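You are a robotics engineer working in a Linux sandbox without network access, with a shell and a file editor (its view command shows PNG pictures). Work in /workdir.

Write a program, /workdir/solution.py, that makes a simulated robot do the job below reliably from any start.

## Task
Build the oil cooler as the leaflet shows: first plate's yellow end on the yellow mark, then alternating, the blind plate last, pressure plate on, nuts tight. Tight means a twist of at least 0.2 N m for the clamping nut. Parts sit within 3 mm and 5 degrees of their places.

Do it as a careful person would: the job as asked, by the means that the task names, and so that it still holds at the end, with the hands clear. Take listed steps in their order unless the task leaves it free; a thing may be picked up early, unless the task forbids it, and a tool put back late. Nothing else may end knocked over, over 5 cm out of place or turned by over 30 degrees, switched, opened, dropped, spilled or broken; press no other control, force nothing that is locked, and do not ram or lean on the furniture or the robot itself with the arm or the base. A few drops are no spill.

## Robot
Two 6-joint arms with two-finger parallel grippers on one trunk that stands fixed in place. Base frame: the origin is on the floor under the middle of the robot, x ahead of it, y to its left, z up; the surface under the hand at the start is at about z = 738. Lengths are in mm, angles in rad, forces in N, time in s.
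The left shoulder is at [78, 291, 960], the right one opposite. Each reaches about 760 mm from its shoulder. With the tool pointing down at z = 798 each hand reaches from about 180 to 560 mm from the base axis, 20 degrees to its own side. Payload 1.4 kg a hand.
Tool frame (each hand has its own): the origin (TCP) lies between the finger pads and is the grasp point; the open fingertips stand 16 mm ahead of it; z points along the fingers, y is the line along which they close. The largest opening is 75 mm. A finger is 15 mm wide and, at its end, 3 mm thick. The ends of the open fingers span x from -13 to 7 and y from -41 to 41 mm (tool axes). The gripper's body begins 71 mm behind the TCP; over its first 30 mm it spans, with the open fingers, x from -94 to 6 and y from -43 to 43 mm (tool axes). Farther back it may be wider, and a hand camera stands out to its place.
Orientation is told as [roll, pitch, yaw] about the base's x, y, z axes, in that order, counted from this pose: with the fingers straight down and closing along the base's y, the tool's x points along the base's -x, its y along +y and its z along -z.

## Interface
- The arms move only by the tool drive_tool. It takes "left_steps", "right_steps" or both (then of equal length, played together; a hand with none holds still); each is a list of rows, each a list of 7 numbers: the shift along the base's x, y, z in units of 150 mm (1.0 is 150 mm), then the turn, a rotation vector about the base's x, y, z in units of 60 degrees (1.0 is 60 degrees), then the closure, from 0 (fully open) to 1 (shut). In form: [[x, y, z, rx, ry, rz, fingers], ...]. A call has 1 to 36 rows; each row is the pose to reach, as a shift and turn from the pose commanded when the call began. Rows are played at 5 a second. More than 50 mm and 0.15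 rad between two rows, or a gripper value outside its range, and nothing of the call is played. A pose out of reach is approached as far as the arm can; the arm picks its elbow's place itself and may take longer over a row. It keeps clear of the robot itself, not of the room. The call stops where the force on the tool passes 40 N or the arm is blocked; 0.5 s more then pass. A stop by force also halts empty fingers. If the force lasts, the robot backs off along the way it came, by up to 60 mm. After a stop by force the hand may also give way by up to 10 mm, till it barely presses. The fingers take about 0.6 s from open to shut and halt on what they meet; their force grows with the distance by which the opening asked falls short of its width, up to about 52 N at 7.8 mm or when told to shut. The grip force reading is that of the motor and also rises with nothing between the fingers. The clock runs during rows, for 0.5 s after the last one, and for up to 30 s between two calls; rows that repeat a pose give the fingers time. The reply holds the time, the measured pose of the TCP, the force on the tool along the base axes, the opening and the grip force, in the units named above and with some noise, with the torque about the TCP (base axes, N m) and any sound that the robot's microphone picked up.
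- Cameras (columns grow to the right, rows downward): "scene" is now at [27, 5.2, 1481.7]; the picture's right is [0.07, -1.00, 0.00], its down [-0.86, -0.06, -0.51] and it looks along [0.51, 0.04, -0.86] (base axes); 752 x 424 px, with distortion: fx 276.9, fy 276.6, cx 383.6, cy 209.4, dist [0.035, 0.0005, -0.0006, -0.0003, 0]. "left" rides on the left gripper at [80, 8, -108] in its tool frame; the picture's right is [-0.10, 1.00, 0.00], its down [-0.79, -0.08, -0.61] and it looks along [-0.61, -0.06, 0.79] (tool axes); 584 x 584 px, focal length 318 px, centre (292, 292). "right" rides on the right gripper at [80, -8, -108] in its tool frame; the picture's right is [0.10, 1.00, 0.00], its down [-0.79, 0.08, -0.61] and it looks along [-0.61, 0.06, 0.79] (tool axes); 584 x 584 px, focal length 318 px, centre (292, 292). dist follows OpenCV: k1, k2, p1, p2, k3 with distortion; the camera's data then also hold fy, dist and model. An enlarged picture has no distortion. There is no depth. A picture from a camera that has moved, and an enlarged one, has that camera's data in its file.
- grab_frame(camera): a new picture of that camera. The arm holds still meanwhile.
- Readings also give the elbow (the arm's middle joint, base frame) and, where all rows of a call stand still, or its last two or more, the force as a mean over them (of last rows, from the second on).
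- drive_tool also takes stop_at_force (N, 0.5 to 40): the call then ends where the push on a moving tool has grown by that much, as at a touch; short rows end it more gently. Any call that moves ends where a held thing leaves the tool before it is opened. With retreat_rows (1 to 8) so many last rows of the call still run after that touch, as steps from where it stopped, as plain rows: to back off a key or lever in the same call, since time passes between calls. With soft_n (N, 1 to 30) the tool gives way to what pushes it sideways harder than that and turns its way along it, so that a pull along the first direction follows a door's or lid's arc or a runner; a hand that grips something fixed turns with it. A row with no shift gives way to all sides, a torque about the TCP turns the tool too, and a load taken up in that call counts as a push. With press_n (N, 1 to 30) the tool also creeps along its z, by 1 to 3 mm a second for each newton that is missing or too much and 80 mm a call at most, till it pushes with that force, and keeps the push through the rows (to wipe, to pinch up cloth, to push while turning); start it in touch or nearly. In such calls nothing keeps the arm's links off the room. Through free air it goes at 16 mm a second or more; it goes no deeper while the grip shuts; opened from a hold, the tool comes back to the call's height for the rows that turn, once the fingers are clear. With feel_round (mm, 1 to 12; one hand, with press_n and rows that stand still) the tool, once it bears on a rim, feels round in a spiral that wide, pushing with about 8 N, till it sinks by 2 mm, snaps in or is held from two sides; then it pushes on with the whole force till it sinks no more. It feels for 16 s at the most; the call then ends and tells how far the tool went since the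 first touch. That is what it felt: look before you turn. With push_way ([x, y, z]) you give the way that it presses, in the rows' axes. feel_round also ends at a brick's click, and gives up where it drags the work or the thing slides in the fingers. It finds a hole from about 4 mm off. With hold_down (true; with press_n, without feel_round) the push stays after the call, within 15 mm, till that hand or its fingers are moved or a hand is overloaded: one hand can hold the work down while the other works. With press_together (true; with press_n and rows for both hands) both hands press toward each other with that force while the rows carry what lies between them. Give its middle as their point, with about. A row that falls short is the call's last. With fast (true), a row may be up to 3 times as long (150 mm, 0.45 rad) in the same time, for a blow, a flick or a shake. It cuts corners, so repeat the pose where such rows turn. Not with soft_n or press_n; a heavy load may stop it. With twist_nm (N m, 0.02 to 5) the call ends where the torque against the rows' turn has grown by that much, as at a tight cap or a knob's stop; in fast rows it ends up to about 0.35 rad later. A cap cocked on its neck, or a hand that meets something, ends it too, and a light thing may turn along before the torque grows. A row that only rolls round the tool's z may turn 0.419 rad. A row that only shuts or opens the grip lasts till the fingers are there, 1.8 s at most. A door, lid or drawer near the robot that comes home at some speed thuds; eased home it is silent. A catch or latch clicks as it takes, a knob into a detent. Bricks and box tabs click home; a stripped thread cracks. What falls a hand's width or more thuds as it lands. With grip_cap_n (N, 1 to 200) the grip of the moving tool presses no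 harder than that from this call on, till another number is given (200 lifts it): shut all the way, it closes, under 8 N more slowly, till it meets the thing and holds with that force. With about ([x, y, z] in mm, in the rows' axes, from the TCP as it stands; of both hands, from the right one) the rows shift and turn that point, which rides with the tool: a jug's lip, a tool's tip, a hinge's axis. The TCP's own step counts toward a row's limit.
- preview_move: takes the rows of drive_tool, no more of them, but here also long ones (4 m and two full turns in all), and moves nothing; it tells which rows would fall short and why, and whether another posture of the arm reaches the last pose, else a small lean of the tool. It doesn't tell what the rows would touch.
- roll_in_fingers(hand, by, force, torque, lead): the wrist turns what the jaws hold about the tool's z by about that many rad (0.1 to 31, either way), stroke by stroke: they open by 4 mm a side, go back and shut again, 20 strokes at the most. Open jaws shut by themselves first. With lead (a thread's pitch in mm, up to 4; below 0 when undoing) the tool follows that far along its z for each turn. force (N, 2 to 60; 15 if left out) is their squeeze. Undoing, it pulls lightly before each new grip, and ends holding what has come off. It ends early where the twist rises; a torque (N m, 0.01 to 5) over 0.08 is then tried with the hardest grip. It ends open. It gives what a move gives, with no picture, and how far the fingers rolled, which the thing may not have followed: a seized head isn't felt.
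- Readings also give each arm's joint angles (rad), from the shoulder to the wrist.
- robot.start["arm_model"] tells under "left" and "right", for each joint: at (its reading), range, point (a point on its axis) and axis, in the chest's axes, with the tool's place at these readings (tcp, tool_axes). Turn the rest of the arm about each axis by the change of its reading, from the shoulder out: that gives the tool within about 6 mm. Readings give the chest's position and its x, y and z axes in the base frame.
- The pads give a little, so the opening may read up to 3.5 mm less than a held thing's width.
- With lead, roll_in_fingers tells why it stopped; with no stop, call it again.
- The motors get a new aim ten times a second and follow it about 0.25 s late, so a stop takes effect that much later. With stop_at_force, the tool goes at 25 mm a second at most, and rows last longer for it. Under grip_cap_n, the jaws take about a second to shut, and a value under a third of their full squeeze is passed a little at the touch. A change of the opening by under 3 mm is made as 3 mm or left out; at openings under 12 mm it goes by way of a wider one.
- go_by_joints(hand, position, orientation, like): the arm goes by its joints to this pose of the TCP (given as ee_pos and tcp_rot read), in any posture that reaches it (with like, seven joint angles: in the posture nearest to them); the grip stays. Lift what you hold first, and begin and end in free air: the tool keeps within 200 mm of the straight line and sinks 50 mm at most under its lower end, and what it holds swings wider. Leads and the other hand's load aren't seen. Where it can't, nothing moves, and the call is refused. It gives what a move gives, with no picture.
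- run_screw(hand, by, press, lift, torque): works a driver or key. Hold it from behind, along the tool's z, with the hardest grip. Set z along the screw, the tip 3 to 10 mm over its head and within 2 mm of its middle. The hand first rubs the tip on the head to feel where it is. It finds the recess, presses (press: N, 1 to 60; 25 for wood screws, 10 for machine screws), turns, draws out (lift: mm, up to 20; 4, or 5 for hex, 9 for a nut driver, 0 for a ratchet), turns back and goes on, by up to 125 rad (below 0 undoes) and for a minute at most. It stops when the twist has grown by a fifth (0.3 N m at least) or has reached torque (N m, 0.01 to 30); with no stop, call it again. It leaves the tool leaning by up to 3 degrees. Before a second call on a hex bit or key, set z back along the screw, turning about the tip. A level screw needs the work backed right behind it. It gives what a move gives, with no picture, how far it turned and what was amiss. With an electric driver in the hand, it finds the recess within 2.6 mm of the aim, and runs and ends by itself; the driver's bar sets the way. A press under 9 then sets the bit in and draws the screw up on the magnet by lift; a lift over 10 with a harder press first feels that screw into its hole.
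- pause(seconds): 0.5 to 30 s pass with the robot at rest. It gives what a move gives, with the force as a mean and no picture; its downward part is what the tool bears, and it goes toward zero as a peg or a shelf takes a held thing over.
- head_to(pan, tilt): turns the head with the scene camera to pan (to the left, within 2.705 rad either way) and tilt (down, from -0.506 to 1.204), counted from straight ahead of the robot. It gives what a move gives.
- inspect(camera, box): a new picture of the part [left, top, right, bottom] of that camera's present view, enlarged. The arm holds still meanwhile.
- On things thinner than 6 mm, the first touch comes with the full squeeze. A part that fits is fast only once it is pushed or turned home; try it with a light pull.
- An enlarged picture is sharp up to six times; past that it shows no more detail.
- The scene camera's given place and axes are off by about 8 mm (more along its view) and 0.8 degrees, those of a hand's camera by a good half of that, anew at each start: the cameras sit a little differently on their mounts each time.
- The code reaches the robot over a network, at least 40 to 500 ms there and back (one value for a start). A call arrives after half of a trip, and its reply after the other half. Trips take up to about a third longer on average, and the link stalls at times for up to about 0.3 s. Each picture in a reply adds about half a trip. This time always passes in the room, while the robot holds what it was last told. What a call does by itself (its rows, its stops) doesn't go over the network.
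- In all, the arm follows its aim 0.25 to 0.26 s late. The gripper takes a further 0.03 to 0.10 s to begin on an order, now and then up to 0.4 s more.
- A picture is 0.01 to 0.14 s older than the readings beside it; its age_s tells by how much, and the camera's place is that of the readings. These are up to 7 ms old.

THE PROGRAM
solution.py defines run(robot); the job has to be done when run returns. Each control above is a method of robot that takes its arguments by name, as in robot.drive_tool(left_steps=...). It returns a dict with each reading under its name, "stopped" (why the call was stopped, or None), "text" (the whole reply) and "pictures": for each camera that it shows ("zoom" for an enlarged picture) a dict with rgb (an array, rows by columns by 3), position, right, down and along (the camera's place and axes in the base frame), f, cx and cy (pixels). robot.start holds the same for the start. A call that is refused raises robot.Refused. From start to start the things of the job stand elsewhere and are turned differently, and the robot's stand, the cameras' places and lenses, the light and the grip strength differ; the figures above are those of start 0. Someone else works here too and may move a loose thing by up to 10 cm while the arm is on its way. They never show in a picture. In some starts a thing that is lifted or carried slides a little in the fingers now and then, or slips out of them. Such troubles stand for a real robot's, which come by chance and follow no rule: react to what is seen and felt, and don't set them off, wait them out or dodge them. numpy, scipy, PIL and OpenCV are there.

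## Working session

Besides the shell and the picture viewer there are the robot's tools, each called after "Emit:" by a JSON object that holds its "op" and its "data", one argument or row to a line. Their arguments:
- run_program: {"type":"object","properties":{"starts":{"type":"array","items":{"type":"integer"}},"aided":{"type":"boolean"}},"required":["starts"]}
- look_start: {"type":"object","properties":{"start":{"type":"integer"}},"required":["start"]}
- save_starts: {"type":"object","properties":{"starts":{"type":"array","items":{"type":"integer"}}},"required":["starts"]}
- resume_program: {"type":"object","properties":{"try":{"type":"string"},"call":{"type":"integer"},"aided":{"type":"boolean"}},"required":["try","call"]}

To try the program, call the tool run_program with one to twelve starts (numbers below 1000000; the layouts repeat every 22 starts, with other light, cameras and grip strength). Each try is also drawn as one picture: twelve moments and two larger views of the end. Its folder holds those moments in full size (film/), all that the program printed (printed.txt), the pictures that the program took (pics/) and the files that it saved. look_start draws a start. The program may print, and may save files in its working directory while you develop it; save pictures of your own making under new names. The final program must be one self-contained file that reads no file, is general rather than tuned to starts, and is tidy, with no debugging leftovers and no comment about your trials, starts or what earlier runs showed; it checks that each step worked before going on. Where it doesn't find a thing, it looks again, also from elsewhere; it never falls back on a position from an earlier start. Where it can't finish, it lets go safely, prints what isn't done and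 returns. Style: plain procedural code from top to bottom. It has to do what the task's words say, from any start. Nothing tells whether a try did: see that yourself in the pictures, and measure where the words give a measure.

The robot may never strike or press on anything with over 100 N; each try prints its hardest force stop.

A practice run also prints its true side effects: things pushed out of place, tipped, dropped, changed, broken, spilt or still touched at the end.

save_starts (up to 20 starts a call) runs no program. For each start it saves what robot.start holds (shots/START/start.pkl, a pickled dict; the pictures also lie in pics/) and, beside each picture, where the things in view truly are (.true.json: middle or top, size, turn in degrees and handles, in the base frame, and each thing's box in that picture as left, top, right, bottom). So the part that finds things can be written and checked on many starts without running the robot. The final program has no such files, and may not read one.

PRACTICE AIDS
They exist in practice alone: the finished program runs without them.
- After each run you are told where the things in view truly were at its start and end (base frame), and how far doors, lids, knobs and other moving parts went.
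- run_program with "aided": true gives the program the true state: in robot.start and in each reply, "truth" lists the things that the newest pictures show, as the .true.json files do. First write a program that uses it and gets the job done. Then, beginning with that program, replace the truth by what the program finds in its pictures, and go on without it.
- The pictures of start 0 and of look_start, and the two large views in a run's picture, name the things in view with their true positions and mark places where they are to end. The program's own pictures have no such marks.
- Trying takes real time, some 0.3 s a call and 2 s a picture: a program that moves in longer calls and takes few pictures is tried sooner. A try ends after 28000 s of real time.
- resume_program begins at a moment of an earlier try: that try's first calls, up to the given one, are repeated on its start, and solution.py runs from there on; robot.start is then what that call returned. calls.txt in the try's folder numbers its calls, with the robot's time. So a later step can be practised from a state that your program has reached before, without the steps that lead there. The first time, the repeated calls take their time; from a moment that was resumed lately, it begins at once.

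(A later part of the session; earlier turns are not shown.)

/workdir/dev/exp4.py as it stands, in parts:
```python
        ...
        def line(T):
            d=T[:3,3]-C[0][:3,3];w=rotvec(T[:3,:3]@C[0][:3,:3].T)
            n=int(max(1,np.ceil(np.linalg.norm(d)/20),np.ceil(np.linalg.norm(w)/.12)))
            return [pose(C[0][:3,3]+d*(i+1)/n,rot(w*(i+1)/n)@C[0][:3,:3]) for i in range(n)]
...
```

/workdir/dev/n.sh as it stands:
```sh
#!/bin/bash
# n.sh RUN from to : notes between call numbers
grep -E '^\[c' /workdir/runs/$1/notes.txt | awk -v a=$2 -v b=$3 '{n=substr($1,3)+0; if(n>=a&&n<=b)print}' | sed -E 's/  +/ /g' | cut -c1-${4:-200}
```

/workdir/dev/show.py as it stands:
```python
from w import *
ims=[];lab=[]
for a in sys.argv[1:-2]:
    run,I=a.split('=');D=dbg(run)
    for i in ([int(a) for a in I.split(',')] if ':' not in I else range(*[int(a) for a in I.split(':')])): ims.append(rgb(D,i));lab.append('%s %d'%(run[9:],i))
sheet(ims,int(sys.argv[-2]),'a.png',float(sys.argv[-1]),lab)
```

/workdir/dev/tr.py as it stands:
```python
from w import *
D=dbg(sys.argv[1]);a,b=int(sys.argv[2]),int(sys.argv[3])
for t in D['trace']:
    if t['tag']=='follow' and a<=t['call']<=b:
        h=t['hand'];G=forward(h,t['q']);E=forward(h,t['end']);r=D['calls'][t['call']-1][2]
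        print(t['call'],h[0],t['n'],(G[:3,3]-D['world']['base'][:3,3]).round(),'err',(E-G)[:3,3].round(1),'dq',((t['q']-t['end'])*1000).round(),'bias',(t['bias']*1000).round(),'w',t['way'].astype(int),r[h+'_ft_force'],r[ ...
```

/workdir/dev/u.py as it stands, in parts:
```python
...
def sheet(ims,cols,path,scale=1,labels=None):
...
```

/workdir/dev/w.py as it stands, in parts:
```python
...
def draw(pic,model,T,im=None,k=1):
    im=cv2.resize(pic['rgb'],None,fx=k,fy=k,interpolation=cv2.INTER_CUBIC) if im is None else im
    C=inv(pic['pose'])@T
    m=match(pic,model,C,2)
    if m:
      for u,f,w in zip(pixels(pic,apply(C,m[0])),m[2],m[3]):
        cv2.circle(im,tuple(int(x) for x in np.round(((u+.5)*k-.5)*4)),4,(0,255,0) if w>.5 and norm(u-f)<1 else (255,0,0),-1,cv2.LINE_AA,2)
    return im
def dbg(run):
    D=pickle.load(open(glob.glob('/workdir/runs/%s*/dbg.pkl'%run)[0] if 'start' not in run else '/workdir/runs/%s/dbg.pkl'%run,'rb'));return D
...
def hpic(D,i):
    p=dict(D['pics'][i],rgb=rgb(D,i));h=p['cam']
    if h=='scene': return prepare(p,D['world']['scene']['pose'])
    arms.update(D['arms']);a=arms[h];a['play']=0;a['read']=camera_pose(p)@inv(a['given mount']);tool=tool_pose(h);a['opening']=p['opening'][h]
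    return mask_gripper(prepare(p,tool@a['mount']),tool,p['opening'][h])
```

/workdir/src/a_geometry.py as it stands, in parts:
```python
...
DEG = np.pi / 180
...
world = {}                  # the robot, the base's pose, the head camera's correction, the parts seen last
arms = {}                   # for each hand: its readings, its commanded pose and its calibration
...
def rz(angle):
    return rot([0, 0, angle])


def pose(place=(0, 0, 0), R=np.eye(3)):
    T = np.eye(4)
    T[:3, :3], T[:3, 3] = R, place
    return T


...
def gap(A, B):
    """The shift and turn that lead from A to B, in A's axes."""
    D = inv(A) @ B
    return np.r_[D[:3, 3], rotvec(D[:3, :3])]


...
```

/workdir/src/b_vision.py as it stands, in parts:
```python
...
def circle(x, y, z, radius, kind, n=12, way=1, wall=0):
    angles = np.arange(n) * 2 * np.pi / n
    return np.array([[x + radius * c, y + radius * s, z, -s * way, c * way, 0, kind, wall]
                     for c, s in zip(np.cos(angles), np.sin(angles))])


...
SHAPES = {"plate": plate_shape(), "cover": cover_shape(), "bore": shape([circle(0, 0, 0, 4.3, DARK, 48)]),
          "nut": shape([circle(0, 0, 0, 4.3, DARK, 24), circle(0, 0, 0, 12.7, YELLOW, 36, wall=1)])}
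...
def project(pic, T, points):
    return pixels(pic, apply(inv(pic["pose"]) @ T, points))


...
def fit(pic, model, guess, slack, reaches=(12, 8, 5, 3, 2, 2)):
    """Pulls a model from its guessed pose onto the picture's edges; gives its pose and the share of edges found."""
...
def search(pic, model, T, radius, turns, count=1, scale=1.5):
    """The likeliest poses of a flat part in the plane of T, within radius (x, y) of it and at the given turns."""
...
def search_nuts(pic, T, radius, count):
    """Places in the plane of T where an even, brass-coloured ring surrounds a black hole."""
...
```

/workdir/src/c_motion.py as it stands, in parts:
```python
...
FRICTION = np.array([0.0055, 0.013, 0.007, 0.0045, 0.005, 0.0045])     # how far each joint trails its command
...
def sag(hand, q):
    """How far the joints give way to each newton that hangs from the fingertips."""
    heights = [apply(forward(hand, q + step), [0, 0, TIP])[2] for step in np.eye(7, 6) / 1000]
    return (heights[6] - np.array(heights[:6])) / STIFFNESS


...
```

```bash
cd /workdir/dev && ./n.sh 021_start1 176 335 170; python tr.py 021_start1 176 232 | cut -c1-170
```

```text
[c176 p61 234s] base [ 0.33 0.09 -0.25 -0.18 -0.28 -0.02] 0.80
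[c176 p61 234s] SEATED? [ 1.19 0.97 -0.17 0.22 0.05 -0. ] 0.87 (((536.00, 17.00, 818.00), 88.00, 0))
[c176 p61 234s] CHECKPOINT 7
[c176 p61 235s] PLAN plate [ 0. 0. 26.] [ 627.76 -236.38 764.52 -0.02 -0.06 88.74] right [ -91.15 18.74 5.74 -170.86 9.88 -178.42] [ 539.82 -234.25 764.72 -0.02 -0.07 88.
[c178 p62 237s] lying plate (([-1.55 1.77 -3.64 0.03 0.24 -0.11], 0.99))
[c180 p63 238s] lying plate (([ 0.09 -0.16 0.04 -0.04 0.11 -0.12], 0.98))
[c185 p63 241s] down [3.4 4.35 0.6 ] 21.67
[c189 p63 244s] down [2.4 1.25 0.45] 21.67
[c190 p63 245s] shut 0.00 23.31
[c190 p63 245s] TROUBLE the fingers did not close on the plate (((534.00, 19.00, 802.00), 88.00, 0), ((535.00, 19.00, 798.00), -92.00, 0), ((535.00, 19.00, 814.00), -92.0
[c197 p66 257s] SURVEY ((plate, (([651.97 -28.91 763.64 -0.09 0.03 86.42], True), ([ 623.05 -239.82 764.37 0.03 -0.03 106.12], False), ([669.86 244.32 763.63 -0.09 0.05 8
[c197 p66 257s] PLAN plate [ 0. 0. 26.] [ 623.05 -239.82 764.37 0.03 -0.03 106.12] right [ 89. 18.75 5.76 171. 0. -0. ] [ 539.82 -234.25 764.72 -0.02 -0.07 88.74]
[c199 p67 263s] lying plate (([ 1.31 0. -1.68 0.1 0.09 0.37], 0.96))
[c203 p68 265s] lying plate (([-0.59 -0.13 0.19 0.07 0.08 -0.04], 0.95))
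[c207 p68 267s] down [2.99 6.13 0.69] 24.27
[c219 p68 274s] down [3.95 3.23 0.83] 24.27
[c224 p68 278s] down [2.89 4.73 0.74] 24.27
[c229 p68 281s] down [3.81 5.73 0.84] 24.27
[c230 p68 282s] TROUBLE the fingers did not get down beside the plate (((534.00, 19.00, 802.00), 88.00, 0), ((535.00, 19.00, 798.00), -92.00, 0), ((535.00, 19.00, 814.00)
[c237 p71 293s] SURVEY ((plate, (([651.98 -28.91 763.63 -0.09 0.04 86.41], True), ([ 619.98 -239.8 764.6 0.05 -0.04 100.42], False), ([669.87 244.33 763.61 -0.08 0.05 85.
[c237 p71 294s] PLAN plate [ 0. 0. 26.] [ 619.98 -239.8 764.6 0.05 -0.04 100.42] right [ 89. 18.75 5.76 171. 0. -0. ] [ 539.82 -234.25 764.72 -0.02 -0.07 88.74]
[c239 p72 299s] lying plate (([ 0.01 0.2 -1.99 0.08 0.11 0.23], 0.97))
[c241 p73 300s] lying plate (([ 0.54 -0.63 0.23 0.02 0.07 0.11], 0.96))
[c245 p73 303s] down [4.4 5.36 0.74] 22.93
[c255 p73 309s] down [3.27 4.26 0.74] 22.93
[c260 p73 312s] down [3.8 5.76 0.74] 22.93
[c266 p73 316s] down [2.94 4.17 0.62] 22.93
[c267 p73 317s] TROUBLE the fingers did not get down beside the plate (((534.00, 19.00, 802.00), 88.00, 0), ((535.00, 19.00, 798.00), -92.00, 0), ((535.00, 19.00, 814.00)
[c274 p76 328s] SURVEY ((plate, (([651.97 -28.92 763.63 -0.09 0.03 86.42], True), ([ 615.3 -238.67 764.53 0.01 -0.03 93.11], False), ([669.83 244.3 763.66 -0.09 0.06 85.5
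[c274 p76 328s] PLAN plate [ 0. 0. 26.] [ 615.3 -238.67 764.53 0.01 -0.03 93.11] right [ -91.15 18.74 5.74 -170.86 9.88 -178.42] [ 539.82 -234.25 764.72 -0.02 -0.07 88.74
[c276 p77 333s] lying plate (([ 1.13 2.15 -3.55 0. 0.19 0.12], 0.97))
[c278 p78 334s] lying plate (([-0.43 -0.28 0.15 -0.02 0.09 -0.15], 0.96))
[c283 p78 337s] down [2.06 0.3 0.49] 26.86
[c284 p78 338s] shut 0.00 23.31
[c284 p78 338s] TROUBLE the fingers did not close on the plate (((534.00, 19.00, 802.00), 88.00, 0), ((535.00, 19.00, 798.00), -92.00, 0), ((535.00, 19.00, 814.00), -92.0
[c291 p81 350s] SURVEY ((plate, (([651.95 -28.92 763.66 -0.09 0.02 86.43], True), ([ 610.75 -239.79 764.54 0.08 -0.03 109.08], False), ([669.85 244.31 763.65 -0.09 0.05 8
[c291 p81 351s] PLAN plate [ 0. 0. 26.] [ 610.75 -239.79 764.54 0.08 -0.03 109.08] right [ 4.49 0.73 3.4 174.44 25.89 -2.43] [ 539.82 -234.25 764.72 -0.02 -0.07 88.74]
[c293 p82 356s] lying plate (([-1.6 0.76 -1.57 0.24 0.31 -0.21], 0.91))
[c295 p83 357s] lying plate (([ 1.09 -0.19 -0.6 0.05 0.13 0.01], 0.82))
[c300 p83 359s] down [1.6 0.06 0.17] 8.38
[c301 p83 361s] shut 56.80 57.78
[c303 p84 363s] held plate [ 0.7 1.62 1.84 0.62 -0.23 0.11] 0.83 56.80
[c305 p85 369s] held plate [ 0. -0. 0.01 -0.05 0.02 -0.01] 0.82 56.80
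[c310 p85 375s] PLAN plate [ 0. 0. 26.] [ 539.82 -234.25 764.72 -0.02 -0.07 88.74] right [ -5.48 0. 6.06 180. 31. 180. ] 
[c312 p86 379s] lying plate (([-1.87 -0.24 -3.24 0.13 0.11 -0.13], 0.98))
[c314 p87 380s] lying plate (([ 1.64 0.25 0.33 -0.08 -0.04 0.14], 0.90))
[c316 p87 382s] down [0.58 0.39 0.4 ] 51.98
[c317 p87 384s] shut 56.80 58.00
[c319 p88 386s] held plate [ 0.19 0.53 0.22 0.01 -0.24 -0. ] 0.85 56.80
[c321 p89 390s] held plate [ 0.05 -0.06 -0.07 -0. -0.02 0.02] 0.89 57.00
[c321 p89 390s] base [-0.25 0.4 -1.87 -0.28 -0.14 -0.17] 0.85
[c323 p90 392s] held plate [-0.02 0.01 0.03 0.01 0.01 -0.01] 0.90 57.00
[c324 p90 393s] hover [0.49 1.42 0.25] 19.67 -8.00
[c326 p91 396s] held plate [-0.02 0.01 0.01 -0.1 -0. 0. ] 0.88 57.00
[c326 p91 396s] on pins 0.19 [ 0.67 -0.22 1.05 -0.27 -0.44 0. ]
[c327 p91 397s] low 11.36 [0.81 1.93 0.32]
[c331 p92 400s] base [ 0.06 0.16 -0.65 -0.06 -0.22 -0.1 ] 0.79
[c331 p92 400s] SEATED? [-0.88 0.38 -0.32 0.02 -0.11 0.35] 0.92 (((534.00, 17.00, 822.00), -92.00, 0))
[c331 p92 400s] CHECKPOINT 8
[c331 p92 400s] PLAN plate [ 0. 0. 30.] [669.85 244.31 763.65 -0.09 0.05 85.59] left [ 88.85 19.5 1.99 -158.7 9.33 -176.38] [494.3 257.67 764.05 -0.06 0.05 85.57]
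[c334 p93 406s] lying plate (([-0.73 -0.23 -0.68 0.07 -0.18 -0.15], 0.93))
177 r 13 [  65. -343.   14.] err [ 0.3 -0.7  1.1] dq [ 1.  5. -7.  5. -0.  6.] bias [ 0. -4. -1.  1.  0.  0.] w [ 0  1  1 -1  1 -1] [-0.6, 1.0, 1.1] [-0.02, 0.03, -0.01]
179 r 2 [  67. -345.  -12.] err [-0.4  0.5 -0. ] dq [ 0. -2.  4. -6.  3.  0.] bias [ 0. -3. -2.  2.  0.  1.] w [ 0  1  1 -1  0  1] [-1.8, -0.2, 0.5] [0.0, 0.05, -0.03]
181 r 1 [  69. -345.  -23.] err [-0.2  1.6 -0.5] dq [ -1.  -6.  10. -10.   5.   2.] bias [ 0. -3. -1.  1.  0.  1.] w [ 1  1 -1 -1  0  0] [-2.4, -1.1, -0.4] [-0.01, 0.02, 
182 r 1 [  69. -345.  -23.] err [-0.2 -0.1 -1.2] dq [-1. -0. -5.  5. -4.  1.] bias [ 0. -4.  0. -0.  0.  1.] w [-1 -1  1 -1  1  0] [8.8, -0.7, -1.4] [0.05, -0.02, 0.03]
183 r 3 [  70. -345.  -33.] err [ 3.3 -0.2  4.9] dq [ 1.  9. -0.  7.  2.  1.] bias [-0. -4. -1.  0. -1.  1.] w [-1  1 -1 -1 -1  0] [-9.2, 0.3, 1.3] [0.01, -0.08, 0.01]
184 r 1 [  70. -345.  -33.] err [ 3.8 -0.2  4.6] dq [1. 7. 2. 8. 2. 1.] bias [-0. -4. -1.  0. -1.  1.] w [1 1 0 1 0 0] [1.0, -0.9, 2.3] [0.02, 0.0, 0.01]
185 r 1 [  70. -345.  -33.] err [ 3.4 -0.2  4.4] dq [ 1.  2. 12. -2.  2.  1.] bias [-0. -4. -1.  0. -1.  1.] w [0 1 1 1 0 0] [-2.2, -0.1, 1.6] [-0.02, -0.01, 0.01]
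186 r 1 [  68. -345.  -18.] err [-0.1 -0.1 -4.4] dq [  0. -18.  19. -10.   1.   0.] bias [-0. -4. -1.  0. -1.  1.] w [ 1 -1  1  1  0  0] [5.9, -0.1, -0.8] [-0.01, -0.04, 
187 r 3 [  70. -345.  -33.] err [ 2.7 -0.1  5.9] dq [  0.  -0.  23. -17.   1.   0.] bias [ 0. -6.  1. -1. -1.  1.] w [ 0  1 -1 -1  0  0] [-7.0, 0.0, 1.6] [0.02, 0.0, -0.0
188 r 1 [  70. -345.  -33.] err [3.1 0.1 6. ] dq [  0.   2.  19. -12.   2.  -1.] bias [ 0. -6.  1. -1. -1.  1.] w [ 0  0  1 -1  0  0] [1.7, 0.0, 0.9] [0.0, 0.06, 0.0]
189 r 1 [  70. -345.  -33.] err [ 2.4 -0.3  1.2] dq [ 0. -0.  4.  5. -0. -1.] bias [ 0. -6.  1. -1. -1.  1.] w [ 0  1  1 -1  0  0] [-1.9, -0.6, 1.5] [0.02, -0.05, -0.01]
193 r 11 [  72. -345.   97.] err [-0.7 -0.5 -0.3] dq [  0.  -8.  15. -12.  -2.  -0.] bias [ 0. -6.  1. -1. -1.  1.] w [ 0 -1  1  1  0  0] [1.4, -0.1, 0.0] [-0.03, -0.01, 
194 r 17 [-345. -546.  204.] err [ 1.7 -1.7  0.6] dq [  0. -11.  15.  -6.   3.   5.] bias [ 0. -6.  1. -1. -1.  1.] w [ 0  1 -1  1 -1 -1] [-3.1, 3.7, -2.4] [-0.03, 0.03, 
198 r 20 [  39. -178.   14.] err [-0.3 -1.3  2.6] dq [  1.  13. -14.   5.  -5.  -5.] bias [ 0. -8.  3. -2. -0.  2.] w [ 0  1  1 -1  1  1] [-7.9, -1.8, 0.1] [0.01, -0.04, 
200 r 2 [  41. -176.  -10.] err [ 2.4 -0.1  6. ] dq [ 1. 15. -7.  7. -1.  0.] bias [ 0. -6.  1. -1. -1.  1.] w [ 1  1 -1 -1  0 -1] [-4.5, -1.4, 0.6] [-0.01, 0.07, -0.01]
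201 r 1 [  41. -176.  -10.] err [ 1.7 -0.3  4.1] dq [ 1.  8.  1. -0. -2.  0.] bias [ 0. -4.  0. -0. -1.  1.] w [ 0  1 -1  1  0  0] [-3.1, -2.0, -0.1] [0.01, 0.0, -0.03]
202 r 1 [  41. -176.  -10.] err [ 0.9 -0.5  2.1] dq [ 1.  3.  3. -2. -2.  2.] bias [ 0. -3.  0. -0. -1.  1.] w [0 1 0 0 0 0] [0.2, 0.1, 0.5] [-0.01, 0.02, 0.01]
204 r 1 [  43. -176.  -21.] err [ 0.5 -0.3  0.2] dq [ 0. -2.  6. -4. -1.  1.] bias [ 0. -3.  0. -0. -1.  1.] w [ 0  1 -1 -1  0  0] [-2.2, -0.6, 0.6] [0.01, 0.04, 0.01]
205 r 3 [  45. -176.  -32.] err [3.3 0.2 6.4] dq [ 1. 10.  5. -0. -0.  1.] bias [ 0. -3.  1. -1. -1.  1.] w [ 0  1 -1 -1  0  0] [-0.1, 0.0, 1.7] [-0.05, 0.02, 0.02]
206 r 1 [  45. -176.  -32.] err [3.  0.1 6. ] dq [ 1.  9.  5. -1. -0. -1.] bias [ 0. -3.  1. -1. -1.  1.] w [0 1 1 0 0 0] [-4.6, -1.0, 1.3] [0.0, 0.0, 0.02]
207 r 1 [  45. -176.  -32.] err [3.  0.2 6.1] dq [ 1. 10.  4.  0. -0.  1.] bias [ 0. -3.  1. -1. -1.  1.] w [0 1 1 0 0 0] [-4.0, -0.8, 2.2] [0.03, -0.05, 0.01]
208 r 1 [  43. -176.  -16.] err [-4.1 -0.8 -4.8] dq [ 0. -8. -3. -8.  0.  1.] bias [ 0. -3.  1. -1. -1.  1.] w [ 0 -1  1  1  0  0] [0.9, -0.1, -2.3] [0.02, -0.01, 0.01]
209 r 1 [  43. -176.  -21.] err [ 0.8 -0.   2.6] dq [ 0.  5. -0. -0.  0.  0.] bias [ 0. -4.  1. -2. -1.  1.] w [ 0  1 -1 -1  0  0] [-4.9, -1.0, 0.7] [-0.01, 0.04, 0.02]
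210 r 1 [  43. -176.  -21.] err [2.1 0.5 3. ] dq [0. 4. 3. 3. 2. 1.] bias [ 0. -3.  1. -2. -1.  1.] w [0 1 0 0 0 0] [-1.3, 0.1, 0.2] [-0.02, -0.03, 0.02]
211 r 1 [  43. -176.  -21.] err [-2.  -0.5 -0.7] dq [ 0.  2. -7. -2.  0.  0.] bias [ 0. -3.  1. -2. -1.  1.] w [0 1 1 1 0 0] [-8.3, -1.6, 1.0] [-0.03, -0.03, -0.03]
212 r 1 [  43. -176.  -21.] err [2.7 0.2 2.4] dq [ 0. -2. 13. -3. -1.  1.] bias [ 0. -2. -0. -2. -1.  1.] w [ 0  1 -1 -1  0  0] [-6.8, -2.2, 0.0] [-0.03, -0.02, 0.02]
213 r 1 [  43. -176.  -21.] err [2.3 0.1 2.5] dq [ 0. -1. 10. -3. -1.  0.] bias [ 0. -3.  1. -3. -1.  1.] w [ 0 -1  1 -1  0  0] [2.3, -0.2, -0.4] [0.0, -0.02, -0.02]
214 r 1 [  43. -176.  -21.] err [-1.8 -0.4 -3.9] dq [  0.  -1. -14.  10.   0.  -0.] bias [ 0. -3.  3. -3. -1.  1.] w [ 0  0  1 -1  0  0] [-5.9, -0.9, -0.8] [0.02, -0.03, 
215 r 1 [  43. -176.  -21.] err [-0.2  0.1  3.2] dq [ 0.  5.  3. -8.  2.  0.] bias [ 0. -3.  1. -2. -1.  1.] w [ 0 -1 -1  1  0  0] [3.0, 0.7, -1.1] [-0.03, 0.01, -0.04]
216 r 1 [  43. -176.  -21.] err [0.3 0.2 0.1] dq [ 0. -1.  3. -1.  2.  2.] bias [ 0. -2.  2. -3. -1.  1.] w [ 0  1  1 -1  0  0] [-2.4, 0.2, 0.6] [-0.02, 0.04, -0.03]
217 r 3 [  45. -176.  -32.] err [4.1 0.6 6. ] dq [ 1.  4. 15. -4.  1.  0.] bias [ 0. -2.  2. -3. -1.  1.] w [ 0  1 -1 -1  0  0] [-5.1, 0.1, 2.4] [0.04, -0.03, 0.01]
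218 r 1 [  45. -176.  -32.] err [4.  0.5 3.3] dq [ 1.  4.  3.  9.  1. -0.] bias [ 0. -2.  2. -3. -1.  1.] w [ 0  1  1 -1  0  0] [-0.6, -0.4, 1.9] [-0.02, 0.0, -0.02]
219 r 1 [  45. -176.  -32.] err [3.9 0.5 3.2] dq [ 1.  4.  3. 10.  1.  1.] bias [ 0. -2.  2. -3. -1.  1.] w [0 1 1 1 0 0] [2.4, 1.3, 1.8] [-0.03, -0.03, 0.01]
220 r 1 [  43. -176.  -16.] err [-3.1 -0.2 -3.8] dq [ 0. -4. -6. -2.  3.  0.] bias [ 0. -2.  2. -3. -1.  1.] w [ 0 -1  1  1  0  0] [6.9, 1.9, -2.2] [-0.03, 0.0, -0.02]
221 r 1 [  43. -176.  -21.] err [0.6 0.1 0.8] dq [ 0.  4. -5.  6.  1. -0.] bias [ 0. -3.  1. -3. -1.  1.] w [ 0  1 -1 -1  1  0] [-6.4, -1.4, 0.9] [0.0, 0.03, 0.01]
222 r 3 [  45. -176.  -32.] err [3.2 0.6 6.4] dq [ 1. 10.  5.  0.  2.  1.] bias [ 0. -2.  0. -2. -1.  1.] w [ 0  1 -1 -1  0  0] [-0.3, -0.1, 2.7] [-0.01, 0.06, 0.01]
223 r 1 [  45. -176.  -32.] err [2.9 0.5 5.3] dq [1. 9. 1. 4. 2. 1.] bias [ 0. -2.  0. -2. -1.  1.] w [0 1 1 0 0 0] [3.2, 0.9, 2.1] [0.01, 0.04, -0.01]
224 r 1 [  45. -176.  -32.] err [2.8 0.7 4.7] dq [ 1.  9. -1.  7.  3.  1.] bias [ 0. -2.  0. -2. -1.  1.] w [0 1 0 1 0 0] [-4.1, -0.2, 1.7] [0.0, -0.05, 0.02]
225 r 1 [  43. -176.  -16.] err [-3.3 -0.5 -5.5] dq [  0.  -4. -14.   6.   1.   1.] bias [ 0. -2.  0. -2. -1.  1.] w [ 0 -1  1  1  1  0] [2.7, 0.0, -2.1] [0.07, -0.03, 0.
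226 r 1 [  43. -176.  -21.] err [0.3 0.2 0.5] dq [ 0.  5. -8.  8.  2.  1.] bias [ 0. -3. -1. -2. -0.  1.] w [ 0  1 -1 -1  0  0] [-7.9, -1.5, 0.4] [-0.04, -0.05, 0.0]
227 r 3 [  45. -176.  -32.] err [2.7 0.4 6.1] dq [ 1.  8.  7. -4.  2.  1.] bias [ 0. -2. -3. -0. -0.  1.] w [ 0  1 -1 -1  0  0] [-4.8, -0.6, 0.9] [0.03, 0.03, -0.03]
228 r 1 [  45. -176.  -32.] err [3.  0.7 4.8] dq [ 1. 11. -5. 10.  3.  1.] bias [ 0. -2. -3. -0. -0.  1.] w [ 0  1  1 -1  0  0] [-5.4, -1.0, 2.2] [-0.05, -0.07, 0.01]
229 r 1 [  45. -176.  -32.] err [3.7 0.7 5.7] dq [1. 8. 6. 3. 2. 2.] bias [ 0. -2. -3. -0. -0.  1.] w [ 0  1 -1  1  1  0] [-3.8, -0.4, 1.7] [0.02, -0.07, -0.01]
230 r 1 [  43. -176.  -16.] err [-2.2 -0.5 -3. ] dq [ 0. -4. -3. -2.  0.  1.] bias [ 0. -2. -3. -0. -0.  1.] w [ 0 -1  1  1  0  0] [7.8, 2.2, -2.2] [0.01, 0.09, 0.02]
```

```bash
cd /workdir/dev && python show.py 021_start1=62,63,67,68,72,73,77,78 4 0.7
```

```text
(no output)
```

View /workdir/dev/a.png

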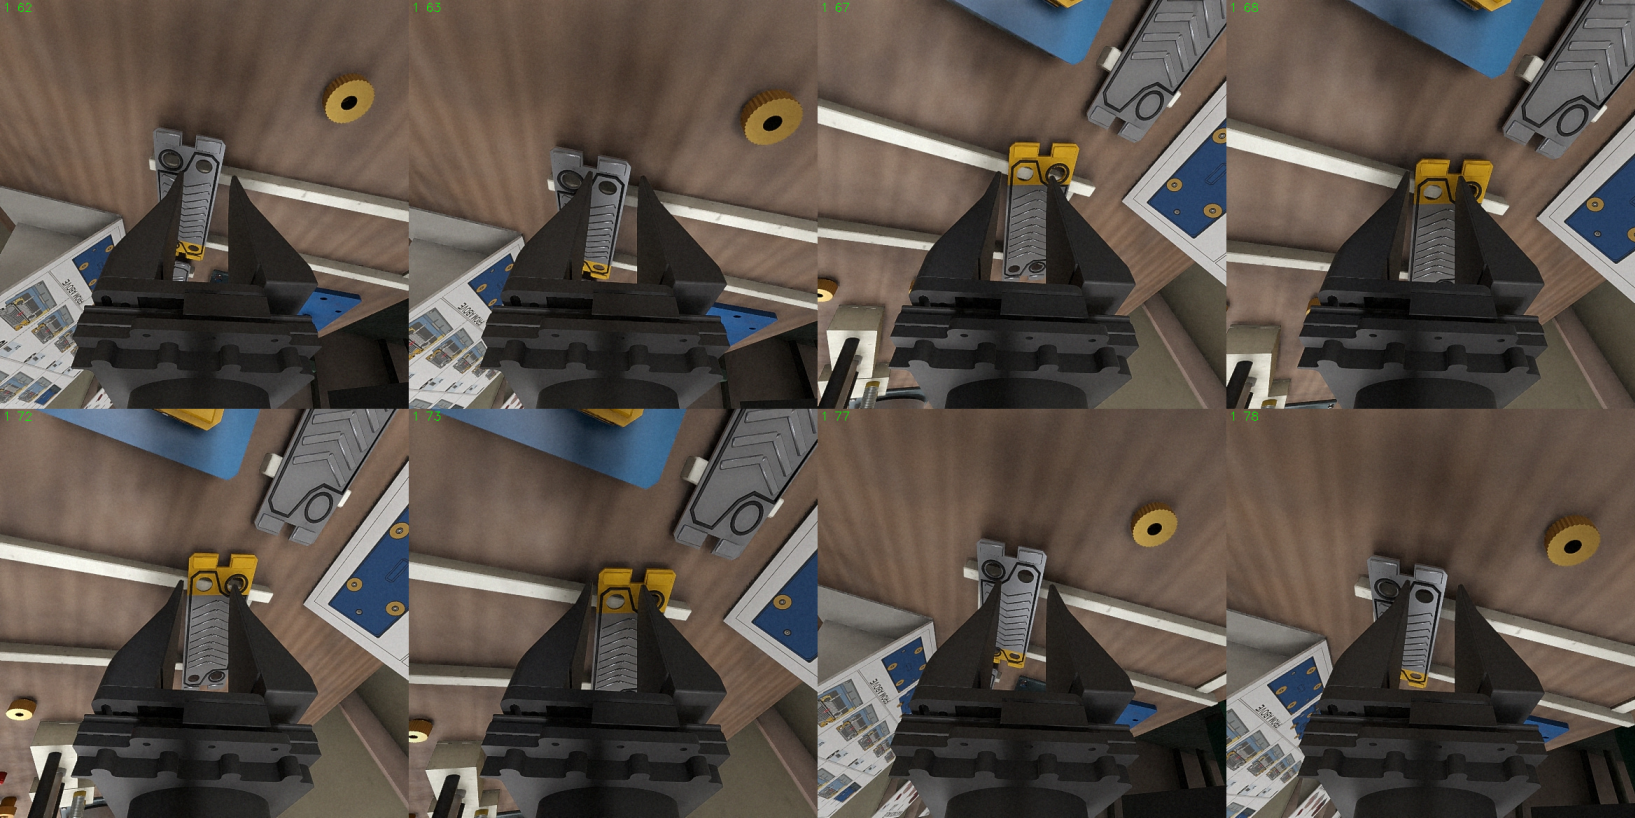

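```bash
cd /workdir/dev && ./n.sh 021_start1 457 600 170; echo; ./n.sh 021_start2 262 273 170;  ./n.sh 021_start2 376 460 170
```

```text
[c457 p121 546s] base [-0.58 -0.52 -0.7 -0.07 -0.13 -0.23] 0.85
[c457 p121 546s] SEATED? [-0.05 0.28 -0.81 -0.08 -0.09 -0.02] 0.83 (((535.00, 18.00, 848.00), -92.00, 0))
[c457 p121 546s] CHECKPOINT 11
[c457 p121 546s] PLAN nut [52. 37. 60.] [427.35 438.9 764.59 -0. -0. 0. ] left [ -2.14 -0.57 3.14 -180. 15. -165. ] 
[c460 p122 551s] lying nut (([-2.3 0.68 -0.39 0. 0. -0. ], 0.92))
[c462 p123 552s] lying nut (([ 1.53 0.6 -0.84 0. 0. -0. ], 0.90))
[c465 p123 553s] down [1.08 0.12 0.09] 156.96
[c466 p123 554s] shut 24.40 26.00
[c468 p124 556s] held nut [ 0.91 -0.62 -0.82 0.03 0.53 0.01] 1.00 24.40
[c470 p125 562s] held nut [ 0.24 0.05 -0.19 0.11 -0.03 0.02] 1.00 24.40
[c471 p126 563s] base [-0.95 0.68 -1.42 -0.08 0.14 -0.24] 0.77
[c471 p126 563s] nut at [-0.25 0.68 19.67] (((498.00, 72.00, 881.00), 46.00, 1))
[c475 p127 568s] held nut [ 0.15 0.04 -0.12 -0.29 0.44 -0.07] 1.00 24.40
[c476 p128 569s] base [-0.16 0.25 -1.57 -0.09 0.15 -0.15] 0.81
[c476 p128 569s] nut at [-0.96 -0.92 -5.68] (((500.00, 72.00, 855.00), 46.00, 0))
[c479 p129 572s] base [-0.03 -0.58 -0.37 -0.75 -0.02 0.01] 0.73
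[c480 p130 572s] GAP [-0.65 -1.47 7.16 0.87 0.1 -0. ] 1.00 (((500.00, 72.00, 855.00), 46.00, 0))
[c483 p130 584s] stroke 159.99 False [-0.01 -0.19 0.03] 34.20
[c487 p130 597s] stroke 160.10 False [ 0.15 -0.11 0.03] 34.30
[c491 p130 608s] stroke 159.70 False [-0.01 -0.06 0.04] 34.80
[c495 p130 620s] stroke 159.80 False [0.14 0.14 0.07] 34.30
[c499 p130 632s] stroke 159.60 False [-0.02 -0.21 0.02] 34.20
[c503 p130 643s] stroke 159.37 False [-0.05 -0.21 0.05] 34.40
[c507 p130 655s] stroke 159.69 False [-0.07 -0.14 0.07] 34.20
[c511 p130 661s] STOPPED left time_s: 742.8
[c511 p130 661s] stroke 1.56 True [ 0.06 0.18 -0.04] 34.50
[c514 p131 664s] base [ 0.5 -0.94 -0.49 -0.78 0.07 0.06] 0.73
[c515 p132 665s] GAP [-0.56 -1.16 3.55 1.04 0.05 0. ] 1.00 (((500.00, 72.00, 851.00), 3.00, 0))
[c518 p132 671s] STOPPED left time_s: 753.7
[c518 p132 671s] stroke 4.60 True [ 0.06 0.14 -0.01] 34.80
[c521 p133 674s] base [-0.13 -0.54 -0.48 -0.85 -0.03 0.01] 0.73
[c522 p134 674s] GAP [-0.39 -1.33 3.34 1.14 0.18 -0. ] 1.00 (((500.00, 72.00, 851.00), -1.00, 0))
[c525 p134 683s] stroke 159.41 False [-0.01 -0.17 0.05] 33.60
[c529 p134 692s] stroke 159.70 False [0.02 0.09 0.06] 34.70
[c533 p134 705s] stroke 159.53 False [0.11 0.05 0.01] 33.50
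[c537 p134 716s] stroke 159.54 False [0.03 0.02 0.06] 33.30
[c541 p134 722s] STOPPED left time_s: 820.1
[c541 p134 722s] stroke 3.03 True [ 0.01 0.14 -0.01] 34.40
[c544 p135 724s] base [ 0.42 -0.91 -0.35 -0.8 0.05 0.08] 0.71
[c545 p136 725s] GAP [-0.45 -1.23 1.18 0.98 0.05 -0. ] 1.00 (((500.00, 72.00, 849.00), 79.00, 0))
[c548 p136 733s] stroke 159.11 False [0.05 0.14 0.06] 34.90
[c552 p136 744s] stroke 159.88 False [0.03 0.03 0.02] 34.10
[c556 p136 754s] stroke 159.44 False [-0.01 0.08 0.03] 34.10
[c559 p137 757s] base [-1.22 0.29 -0.54 -0.93 -0.09 -0.09] 0.71
[c560 p138 758s] GAP [-0.52 -1.27 -0.51 1.02 0.07 0. ] 0.90 (((500.00, 72.00, 848.00), -39.00, 0))
[c560 p138 758s] CHECKPOINT 12
[c560 p138 758s] PLAN nut [-52. -37. 60.] [ 527.47 -370.28 764.54 0. 0. 0. ] right [ -5.84 1.57 1.76 180. 34. 165. ] 
[c563 p139 762s] lying nut (([-6.48 0.95 -0.84 0. 0. -0. ], 0.77))
[c568 p140 764s] lying nut (([ 2.23 -1.07 -1.16 0. 0. -0. ], 0.83))
[c572 p140 766s] down [0.52 1.01 0.16] 164.74
[c573 p140 767s] shut 24.60 26.00
[c575 p141 768s] held nut [ 2.17 -0.09 -1.58 -0.57 0.41 -0.07] 1.00 24.60
[c577 p142 771s] held nut [-0.02 -0.01 0.01 0.01 0.03 0.14] 1.00 24.60
[c578 p143 772s] base [ 1.5 0.15 -2.42 -0.44 -0.05 -0.16] 0.62
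[c578 p143 772s] nut at [-0.25 -0.86 15.11] (((570.00, -36.00, 875.00), -39.00, 0))
[c585 p144 776s] held nut [ 0.36 -0.09 -0.14 0.4 0.6 -0.01] 1.00 24.60
[c586 p145 777s] base [ 1.29 -0.57 -2.72 -0.44 -0.12 -0.29] 0.57
[c586 p145 777s] nut at [-0.01 -0.68 -4.89] (((570.00, -35.00, 855.00), -40.00, 0))
[c591 p146 780s] base [ 0.69 -0.51 -0.19 -0.91 -0.11 -0.3 ] 0.50
[c596 p147 784s] FINAL (((534.00, 19.00, 802.00), 88.00, 0), ((535.00, 19.00, 798.00), -92.00, 0), ((534.00, 18.00, 810.00), 88.00, 0), ((534.00, 17.00, 806.00), -92.00, 
[c596 p147 784s] END 909.30

[c262 p83 378s] held plate [ 0.58 -1.17 0.91 0.19 -0.04 0.24] 0.94 21.80
[c264 p84 387s] held plate [-0.01 -0.63 -1.6 0.34 0.95 -0.43] 0.97 21.80
[c269 p84 394s] PLAN plate [ 0. 0. 30.] [ 393.38 -153.17 766.88 -0.05 -0.01 -78.48] left [ -5.48 0. 6.06 180. 31. 180. ] 
[c272 p85 400s] lying plate ()
[c272 p85 400s] TROUBLE the plate is not where it was (((533.00, 106.00, 806.00), -85.00, 0), ((531.00, 106.00, 802.00), 95.00, 0), ((532.00, 105.00, 798.00), -85.00, 0),
[c376 p113 544s] base [ 0. 0.17 -0.59 0.16 -0.21 -0.19] 0.92
[c376 p113 544s] SEATED? [-0.45 0.58 -1.07 0.2 0.59 -0.19] 0.88 (((532.00, 105.00, 848.00), -85.00, 0))
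[c376 p113 544s] CHECKPOINT 11
[c376 p113 544s] PLAN nut [52. 37. 60.] [420.95 479.93 765.88 -0. 0. -0. ] left [ -1.92 -1.11 3.14 180. 15. -150. ] 
[c378 p114 548s] lying nut (([ 3.4 4.17 -0.71 -0. 0. -0. ], 0.87))
[c380 p115 549s] lying nut ()
[c380 p115 549s] TROUBLE the nut is not where it was (((533.00, 106.00, 806.00), -85.00, 0), ((531.00, 106.00, 802.00), 95.00, 0), ((532.00, 105.00, 798.00), -85.00, 0), 
[c387 p118 561s] SURVEY ((plate, ()), (cover, ()), (nut, (([420.95 479.94 765.88 -0. 0. -0. ], False), ([480.99 503.22 765.88 -0. 0. -0. ], False), ([ 417.19 -291.24 765.
[c387 p118 561s] PLAN nut [52. 37. 60.] [420.95 479.94 765.88 -0. 0. -0. ] left [ -1.92 -1.11 3.14 180. 15. -150. ] 
[c389 p119 566s] lying nut (([ 3.83 3.44 -0.73 -0. 0. -0. ], 0.95))
[c391 p120 567s] lying nut (([ 1.36 0.39 -0.55 0. 0. -0. ], 0.72))
[c393 p120 569s] down [0.54 0.1 0.15] 139.84
[c394 p120 570s] shut 24.50 26.00
[c396 p121 572s] held nut [ 1.11 -0.16 -0.96 0.3 0.2 -0.04] 1.00 24.50
[c398 p122 578s] held nut [-0.29 -0.17 -0.24 0.18 -0.87 -0.1 ] 1.00 24.50
[c399 p123 579s] base [-0.52 -0.87 -2.9 -0.23 0.3 -0.12] 0.77
[c399 p123 579s] nut at [-0.88 2.44 13.78] (((488.00, 153.00, 875.00), 2.00, 1))
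[c403 p124 584s] held nut [ 0.34 0.16 -0.3 -0.41 0.47 -0.13] 1.00 24.50
[c404 p125 586s] base [-0.23 -1.05 -2.7 -0.38 0.4 -0.11] 0.79
[c404 p125 586s] nut at [-0.81 -1.32 -5.8 ] (((491.00, 153.00, 855.00), 2.00, 0))
[c407 p126 589s] base [-1.07 -0.33 -2.7 -0.29 0.38 -0.2 ] 0.70
[c408 p127 589s] GAP [-1.01 -1.41 7.22 0.41 -0.14 0. ] 1.00 (((491.00, 153.00, 855.00), 1.00, 0))
[c411 p127 605s] stroke 215.75 False [-0.02 0.01 0.07] 43.10
[c415 p127 612s] STOPPED left time_s: 668.4
[c415 p127 612s] stroke 0.94 True [ 0.04 0.13 -0.03] 38.60
[c418 p128 616s] base [-0.65 -0.98 -1.83 -0.4 0.48 -0.16] 0.69
[c419 p129 617s] GAP [-0.97 -1.28 6.59 0.54 -0.27 -0. ] 1.00 (((491.00, 153.00, 855.00), 145.00, 0))
[c422 p129 631s] stroke 215.65 False [ 0.01 -0.03 0.05] 38.70
[c426 p129 638s] STOPPED left time_s: 701.0
[c426 p129 638s] stroke 10.90 True [ 0.07 0.23 -0.07] 39.60
[c430 p130 642s] base [-0.25 -1.05 -2.75 -0.4 0.41 -0.13] 0.68
[c431 p131 643s] GAP [-1.04 -1.25 5.9 0.52 -0.18 -0. ] 1.00 (((491.00, 153.00, 854.00), -84.00, 0))
[c434 p131 657s] stroke 216.02 False [-0.11 -0.25 0.03] 37.90
[c439 p131 667s] STOPPED left time_s: 738.0
[c439 p131 667s] stroke 60.73 True [ 0.11 0.09 -0.03] 39.70
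[c442 p132 670s] base [-0.96 -0.67 -1.75 -0.45 0.49 -0.21] 0.69
[c443 p133 671s] GAP [-0.99 -1.26 4.68 0.63 -0.28 -0. ] 1.00 (((491.00, 153.00, 853.00), 2.00, 0))
[c446 p133 676s] STOPPED left time_s: 749.8
[c446 p133 676s] stroke 19.63 True [ 0.07 0.22 -0.05] 43.50
[c449 p134 679s] base [-1.1 -0.9 -1.61 -0.43 0.45 -0.2 ] 0.70
[c450 p135 680s] GAP [-1.01 -1.36 4.67 0.49 -0.09 0. ] 1.00 (((491.00, 153.00, 853.00), -18.00, 0))
[c453 p135 685s] STOPPED left time_s: 762.6
[c453 p135 685s] stroke 15.76 True [-0.01 0.2 -0.05] 38.40
[c459 p136 690s] FINAL (((533.00, 106.00, 806.00), -85.00, 0), ((531.00, 106.00, 802.00), 95.00, 0), ((532.00, 105.00, 798.00), -85.00, 0), ((532.00, 106.00, 822.00), -85
[c459 p136 690s] END 772.00
```

```bash
cd /workdir/dev && python show.py 021_start1=145,147 021_start2=85,115,127,128,135,136 4 0.7
```

```text
(no output)
```

View /workdir/dev/a.png

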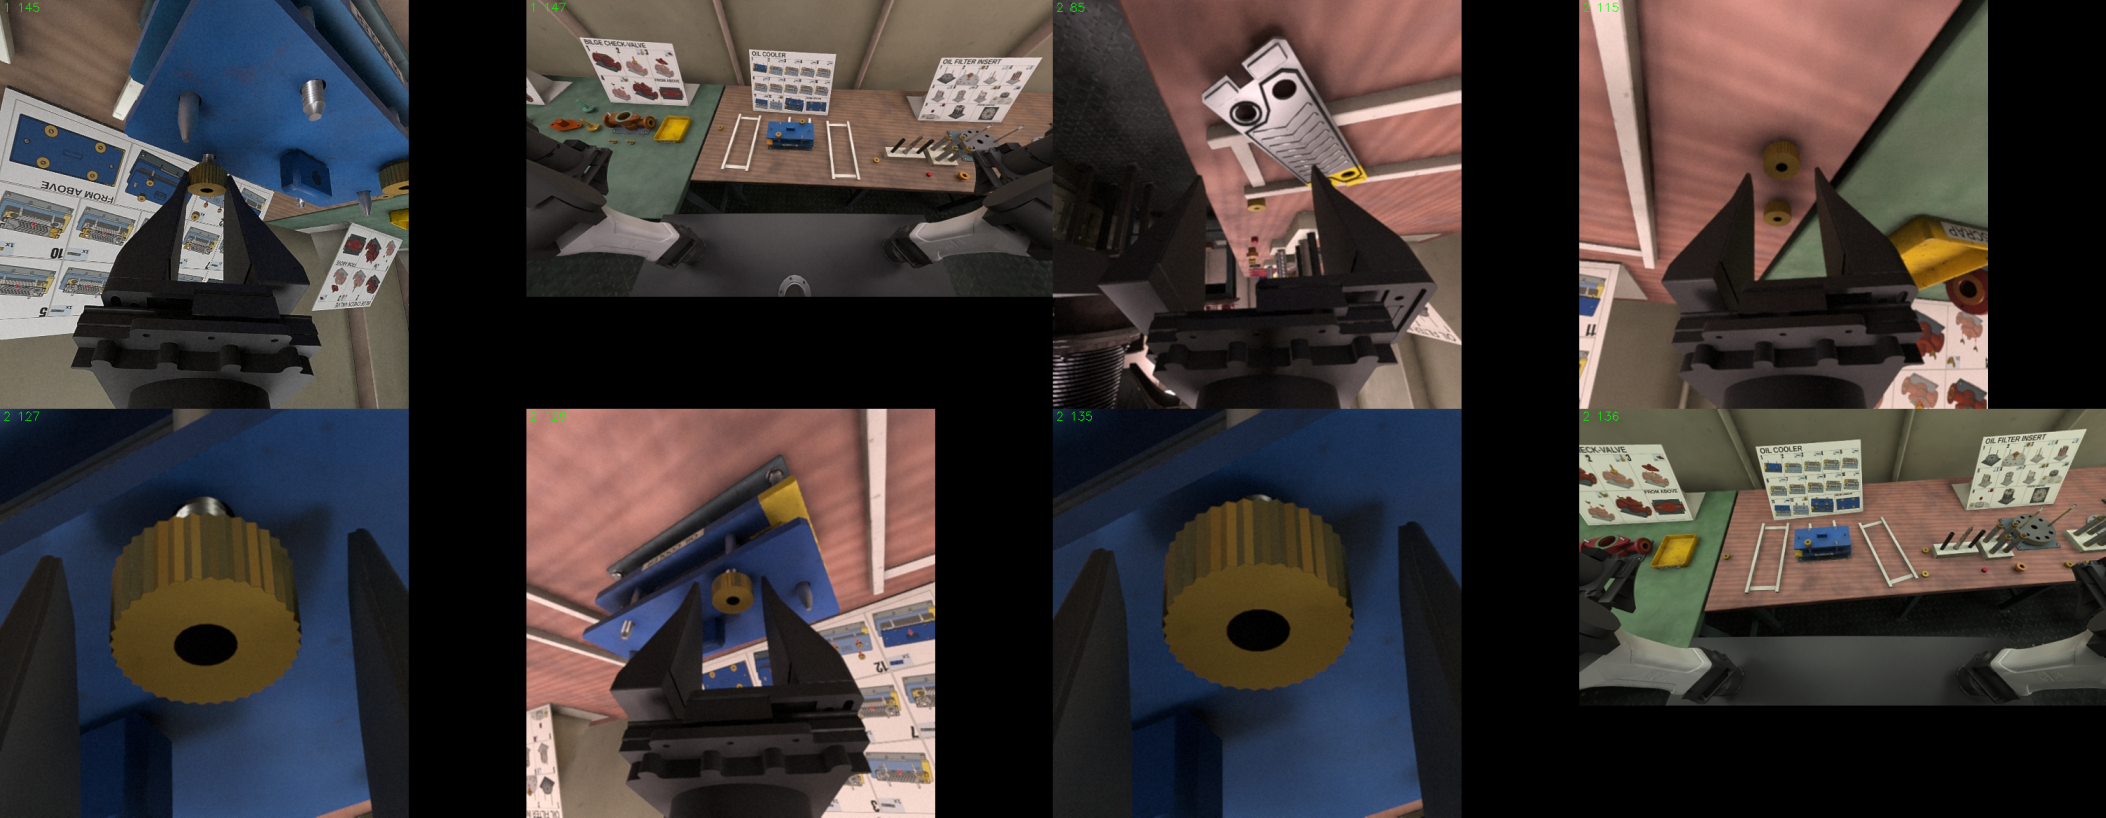

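```bash
cd /workdir/dev && cat > t23.py <<'E'
from w import *
D=dbg('021_start2');world.update(D['world'])
ims=[]
for i,kind,T in ((85,'plate',pose([393.38,-153.17,766.88],rz(-78.48*DEG))),(115,'nut',pose([424.3,484.1,765.2])),(120,'nut',pose([424.8,483.3,765.2]))):
    pic=hpic(D,i)
    G=search_nuts(pic,T,(8,8),2) if kind=='nut' else search(pic,SHAPES[kind],T,(25,25),np.arange(-9,10,3)*DEG,2)
    for g in G[:1]:
        slack=(20, 20, 1, 0.001, 0.001, 0.001) if kind == "nut" else (20, 20, 6, 0.008, 0.008, 0.1)
        F,q=fit(pic,SHAPES[kind],g,slack,(3,2,2) if kind=='nut' else (8,5,3,2,2));print(i,gap(T,g),gap(T,F)*[1,1,1,57,57,57],q)
        im=draw(pic,SHAPES[kind],F,k=3);u=(project(pic,F,[0,0,0])*3).astype(int);r=450 if kind=='plate' else 150
        ims.append(cv2.resize(im[max(0,u[1]-r):u[1]+r,u[0]-r:u[0]+r],(600,600)))
sheet(ims,3,'a.png',1)
# joint response
im=np.full((600,1800,3),255,np.uint8)
for run in ('021_start1','021_start2'):
  D=dbg(run);last={}
  arms.update(D['arms'])
  for t in D['trace']:
    if t['tag']!='follow':continue
    aim=t['q']+t['bias']+FRICTION*t['way']-t['load']*sag(t['hand'],t['q'])
    if t['n']<=2:
      for j in range(6):
        x=(aim-t['start'])[j]*1000;y=(t['end']-t['start'])[j]*1000
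        if abs(x)<50 and abs(y)<50: cv2.circle(im,(int(300+600*(j%3)+6*x),int(150+300*(j//3)-3*y)),2,(255,0,0) if t['hand']=='left' else (0,0,255),-1)
for j in range(6):
    cx,cy=300+600*(j%3),150+300*(j//3)
    for k in range(-4,5):
        cv2.line(im,(cx+60*k,cy-140),(cx+60*k,cy+140),(200,200,200) if k else 0);cv2.line(im,(cx-280,cy+30*k),(cx+280,cy+30*k),(200,200,200) if k else 0)
cv2.imwrite('b.png',im)
E
python t23.py
```

```text
85 [15.   25.5   0.    0.    0.    0.16] [14.18 24.53  0.85  0.01  0.01  8.87] 0.1794205605983734
115 [1. 0. 0. 0. 0. 0.] [ 1.13  0.43 -0.47 -0.    0.    0.  ] 0.7391713857650757
120 [1. 1. 0. 0. 0. 0.] [ 0.86  1.31 -0.54  0.    0.   -0.  ] 0.7154924869537354
```

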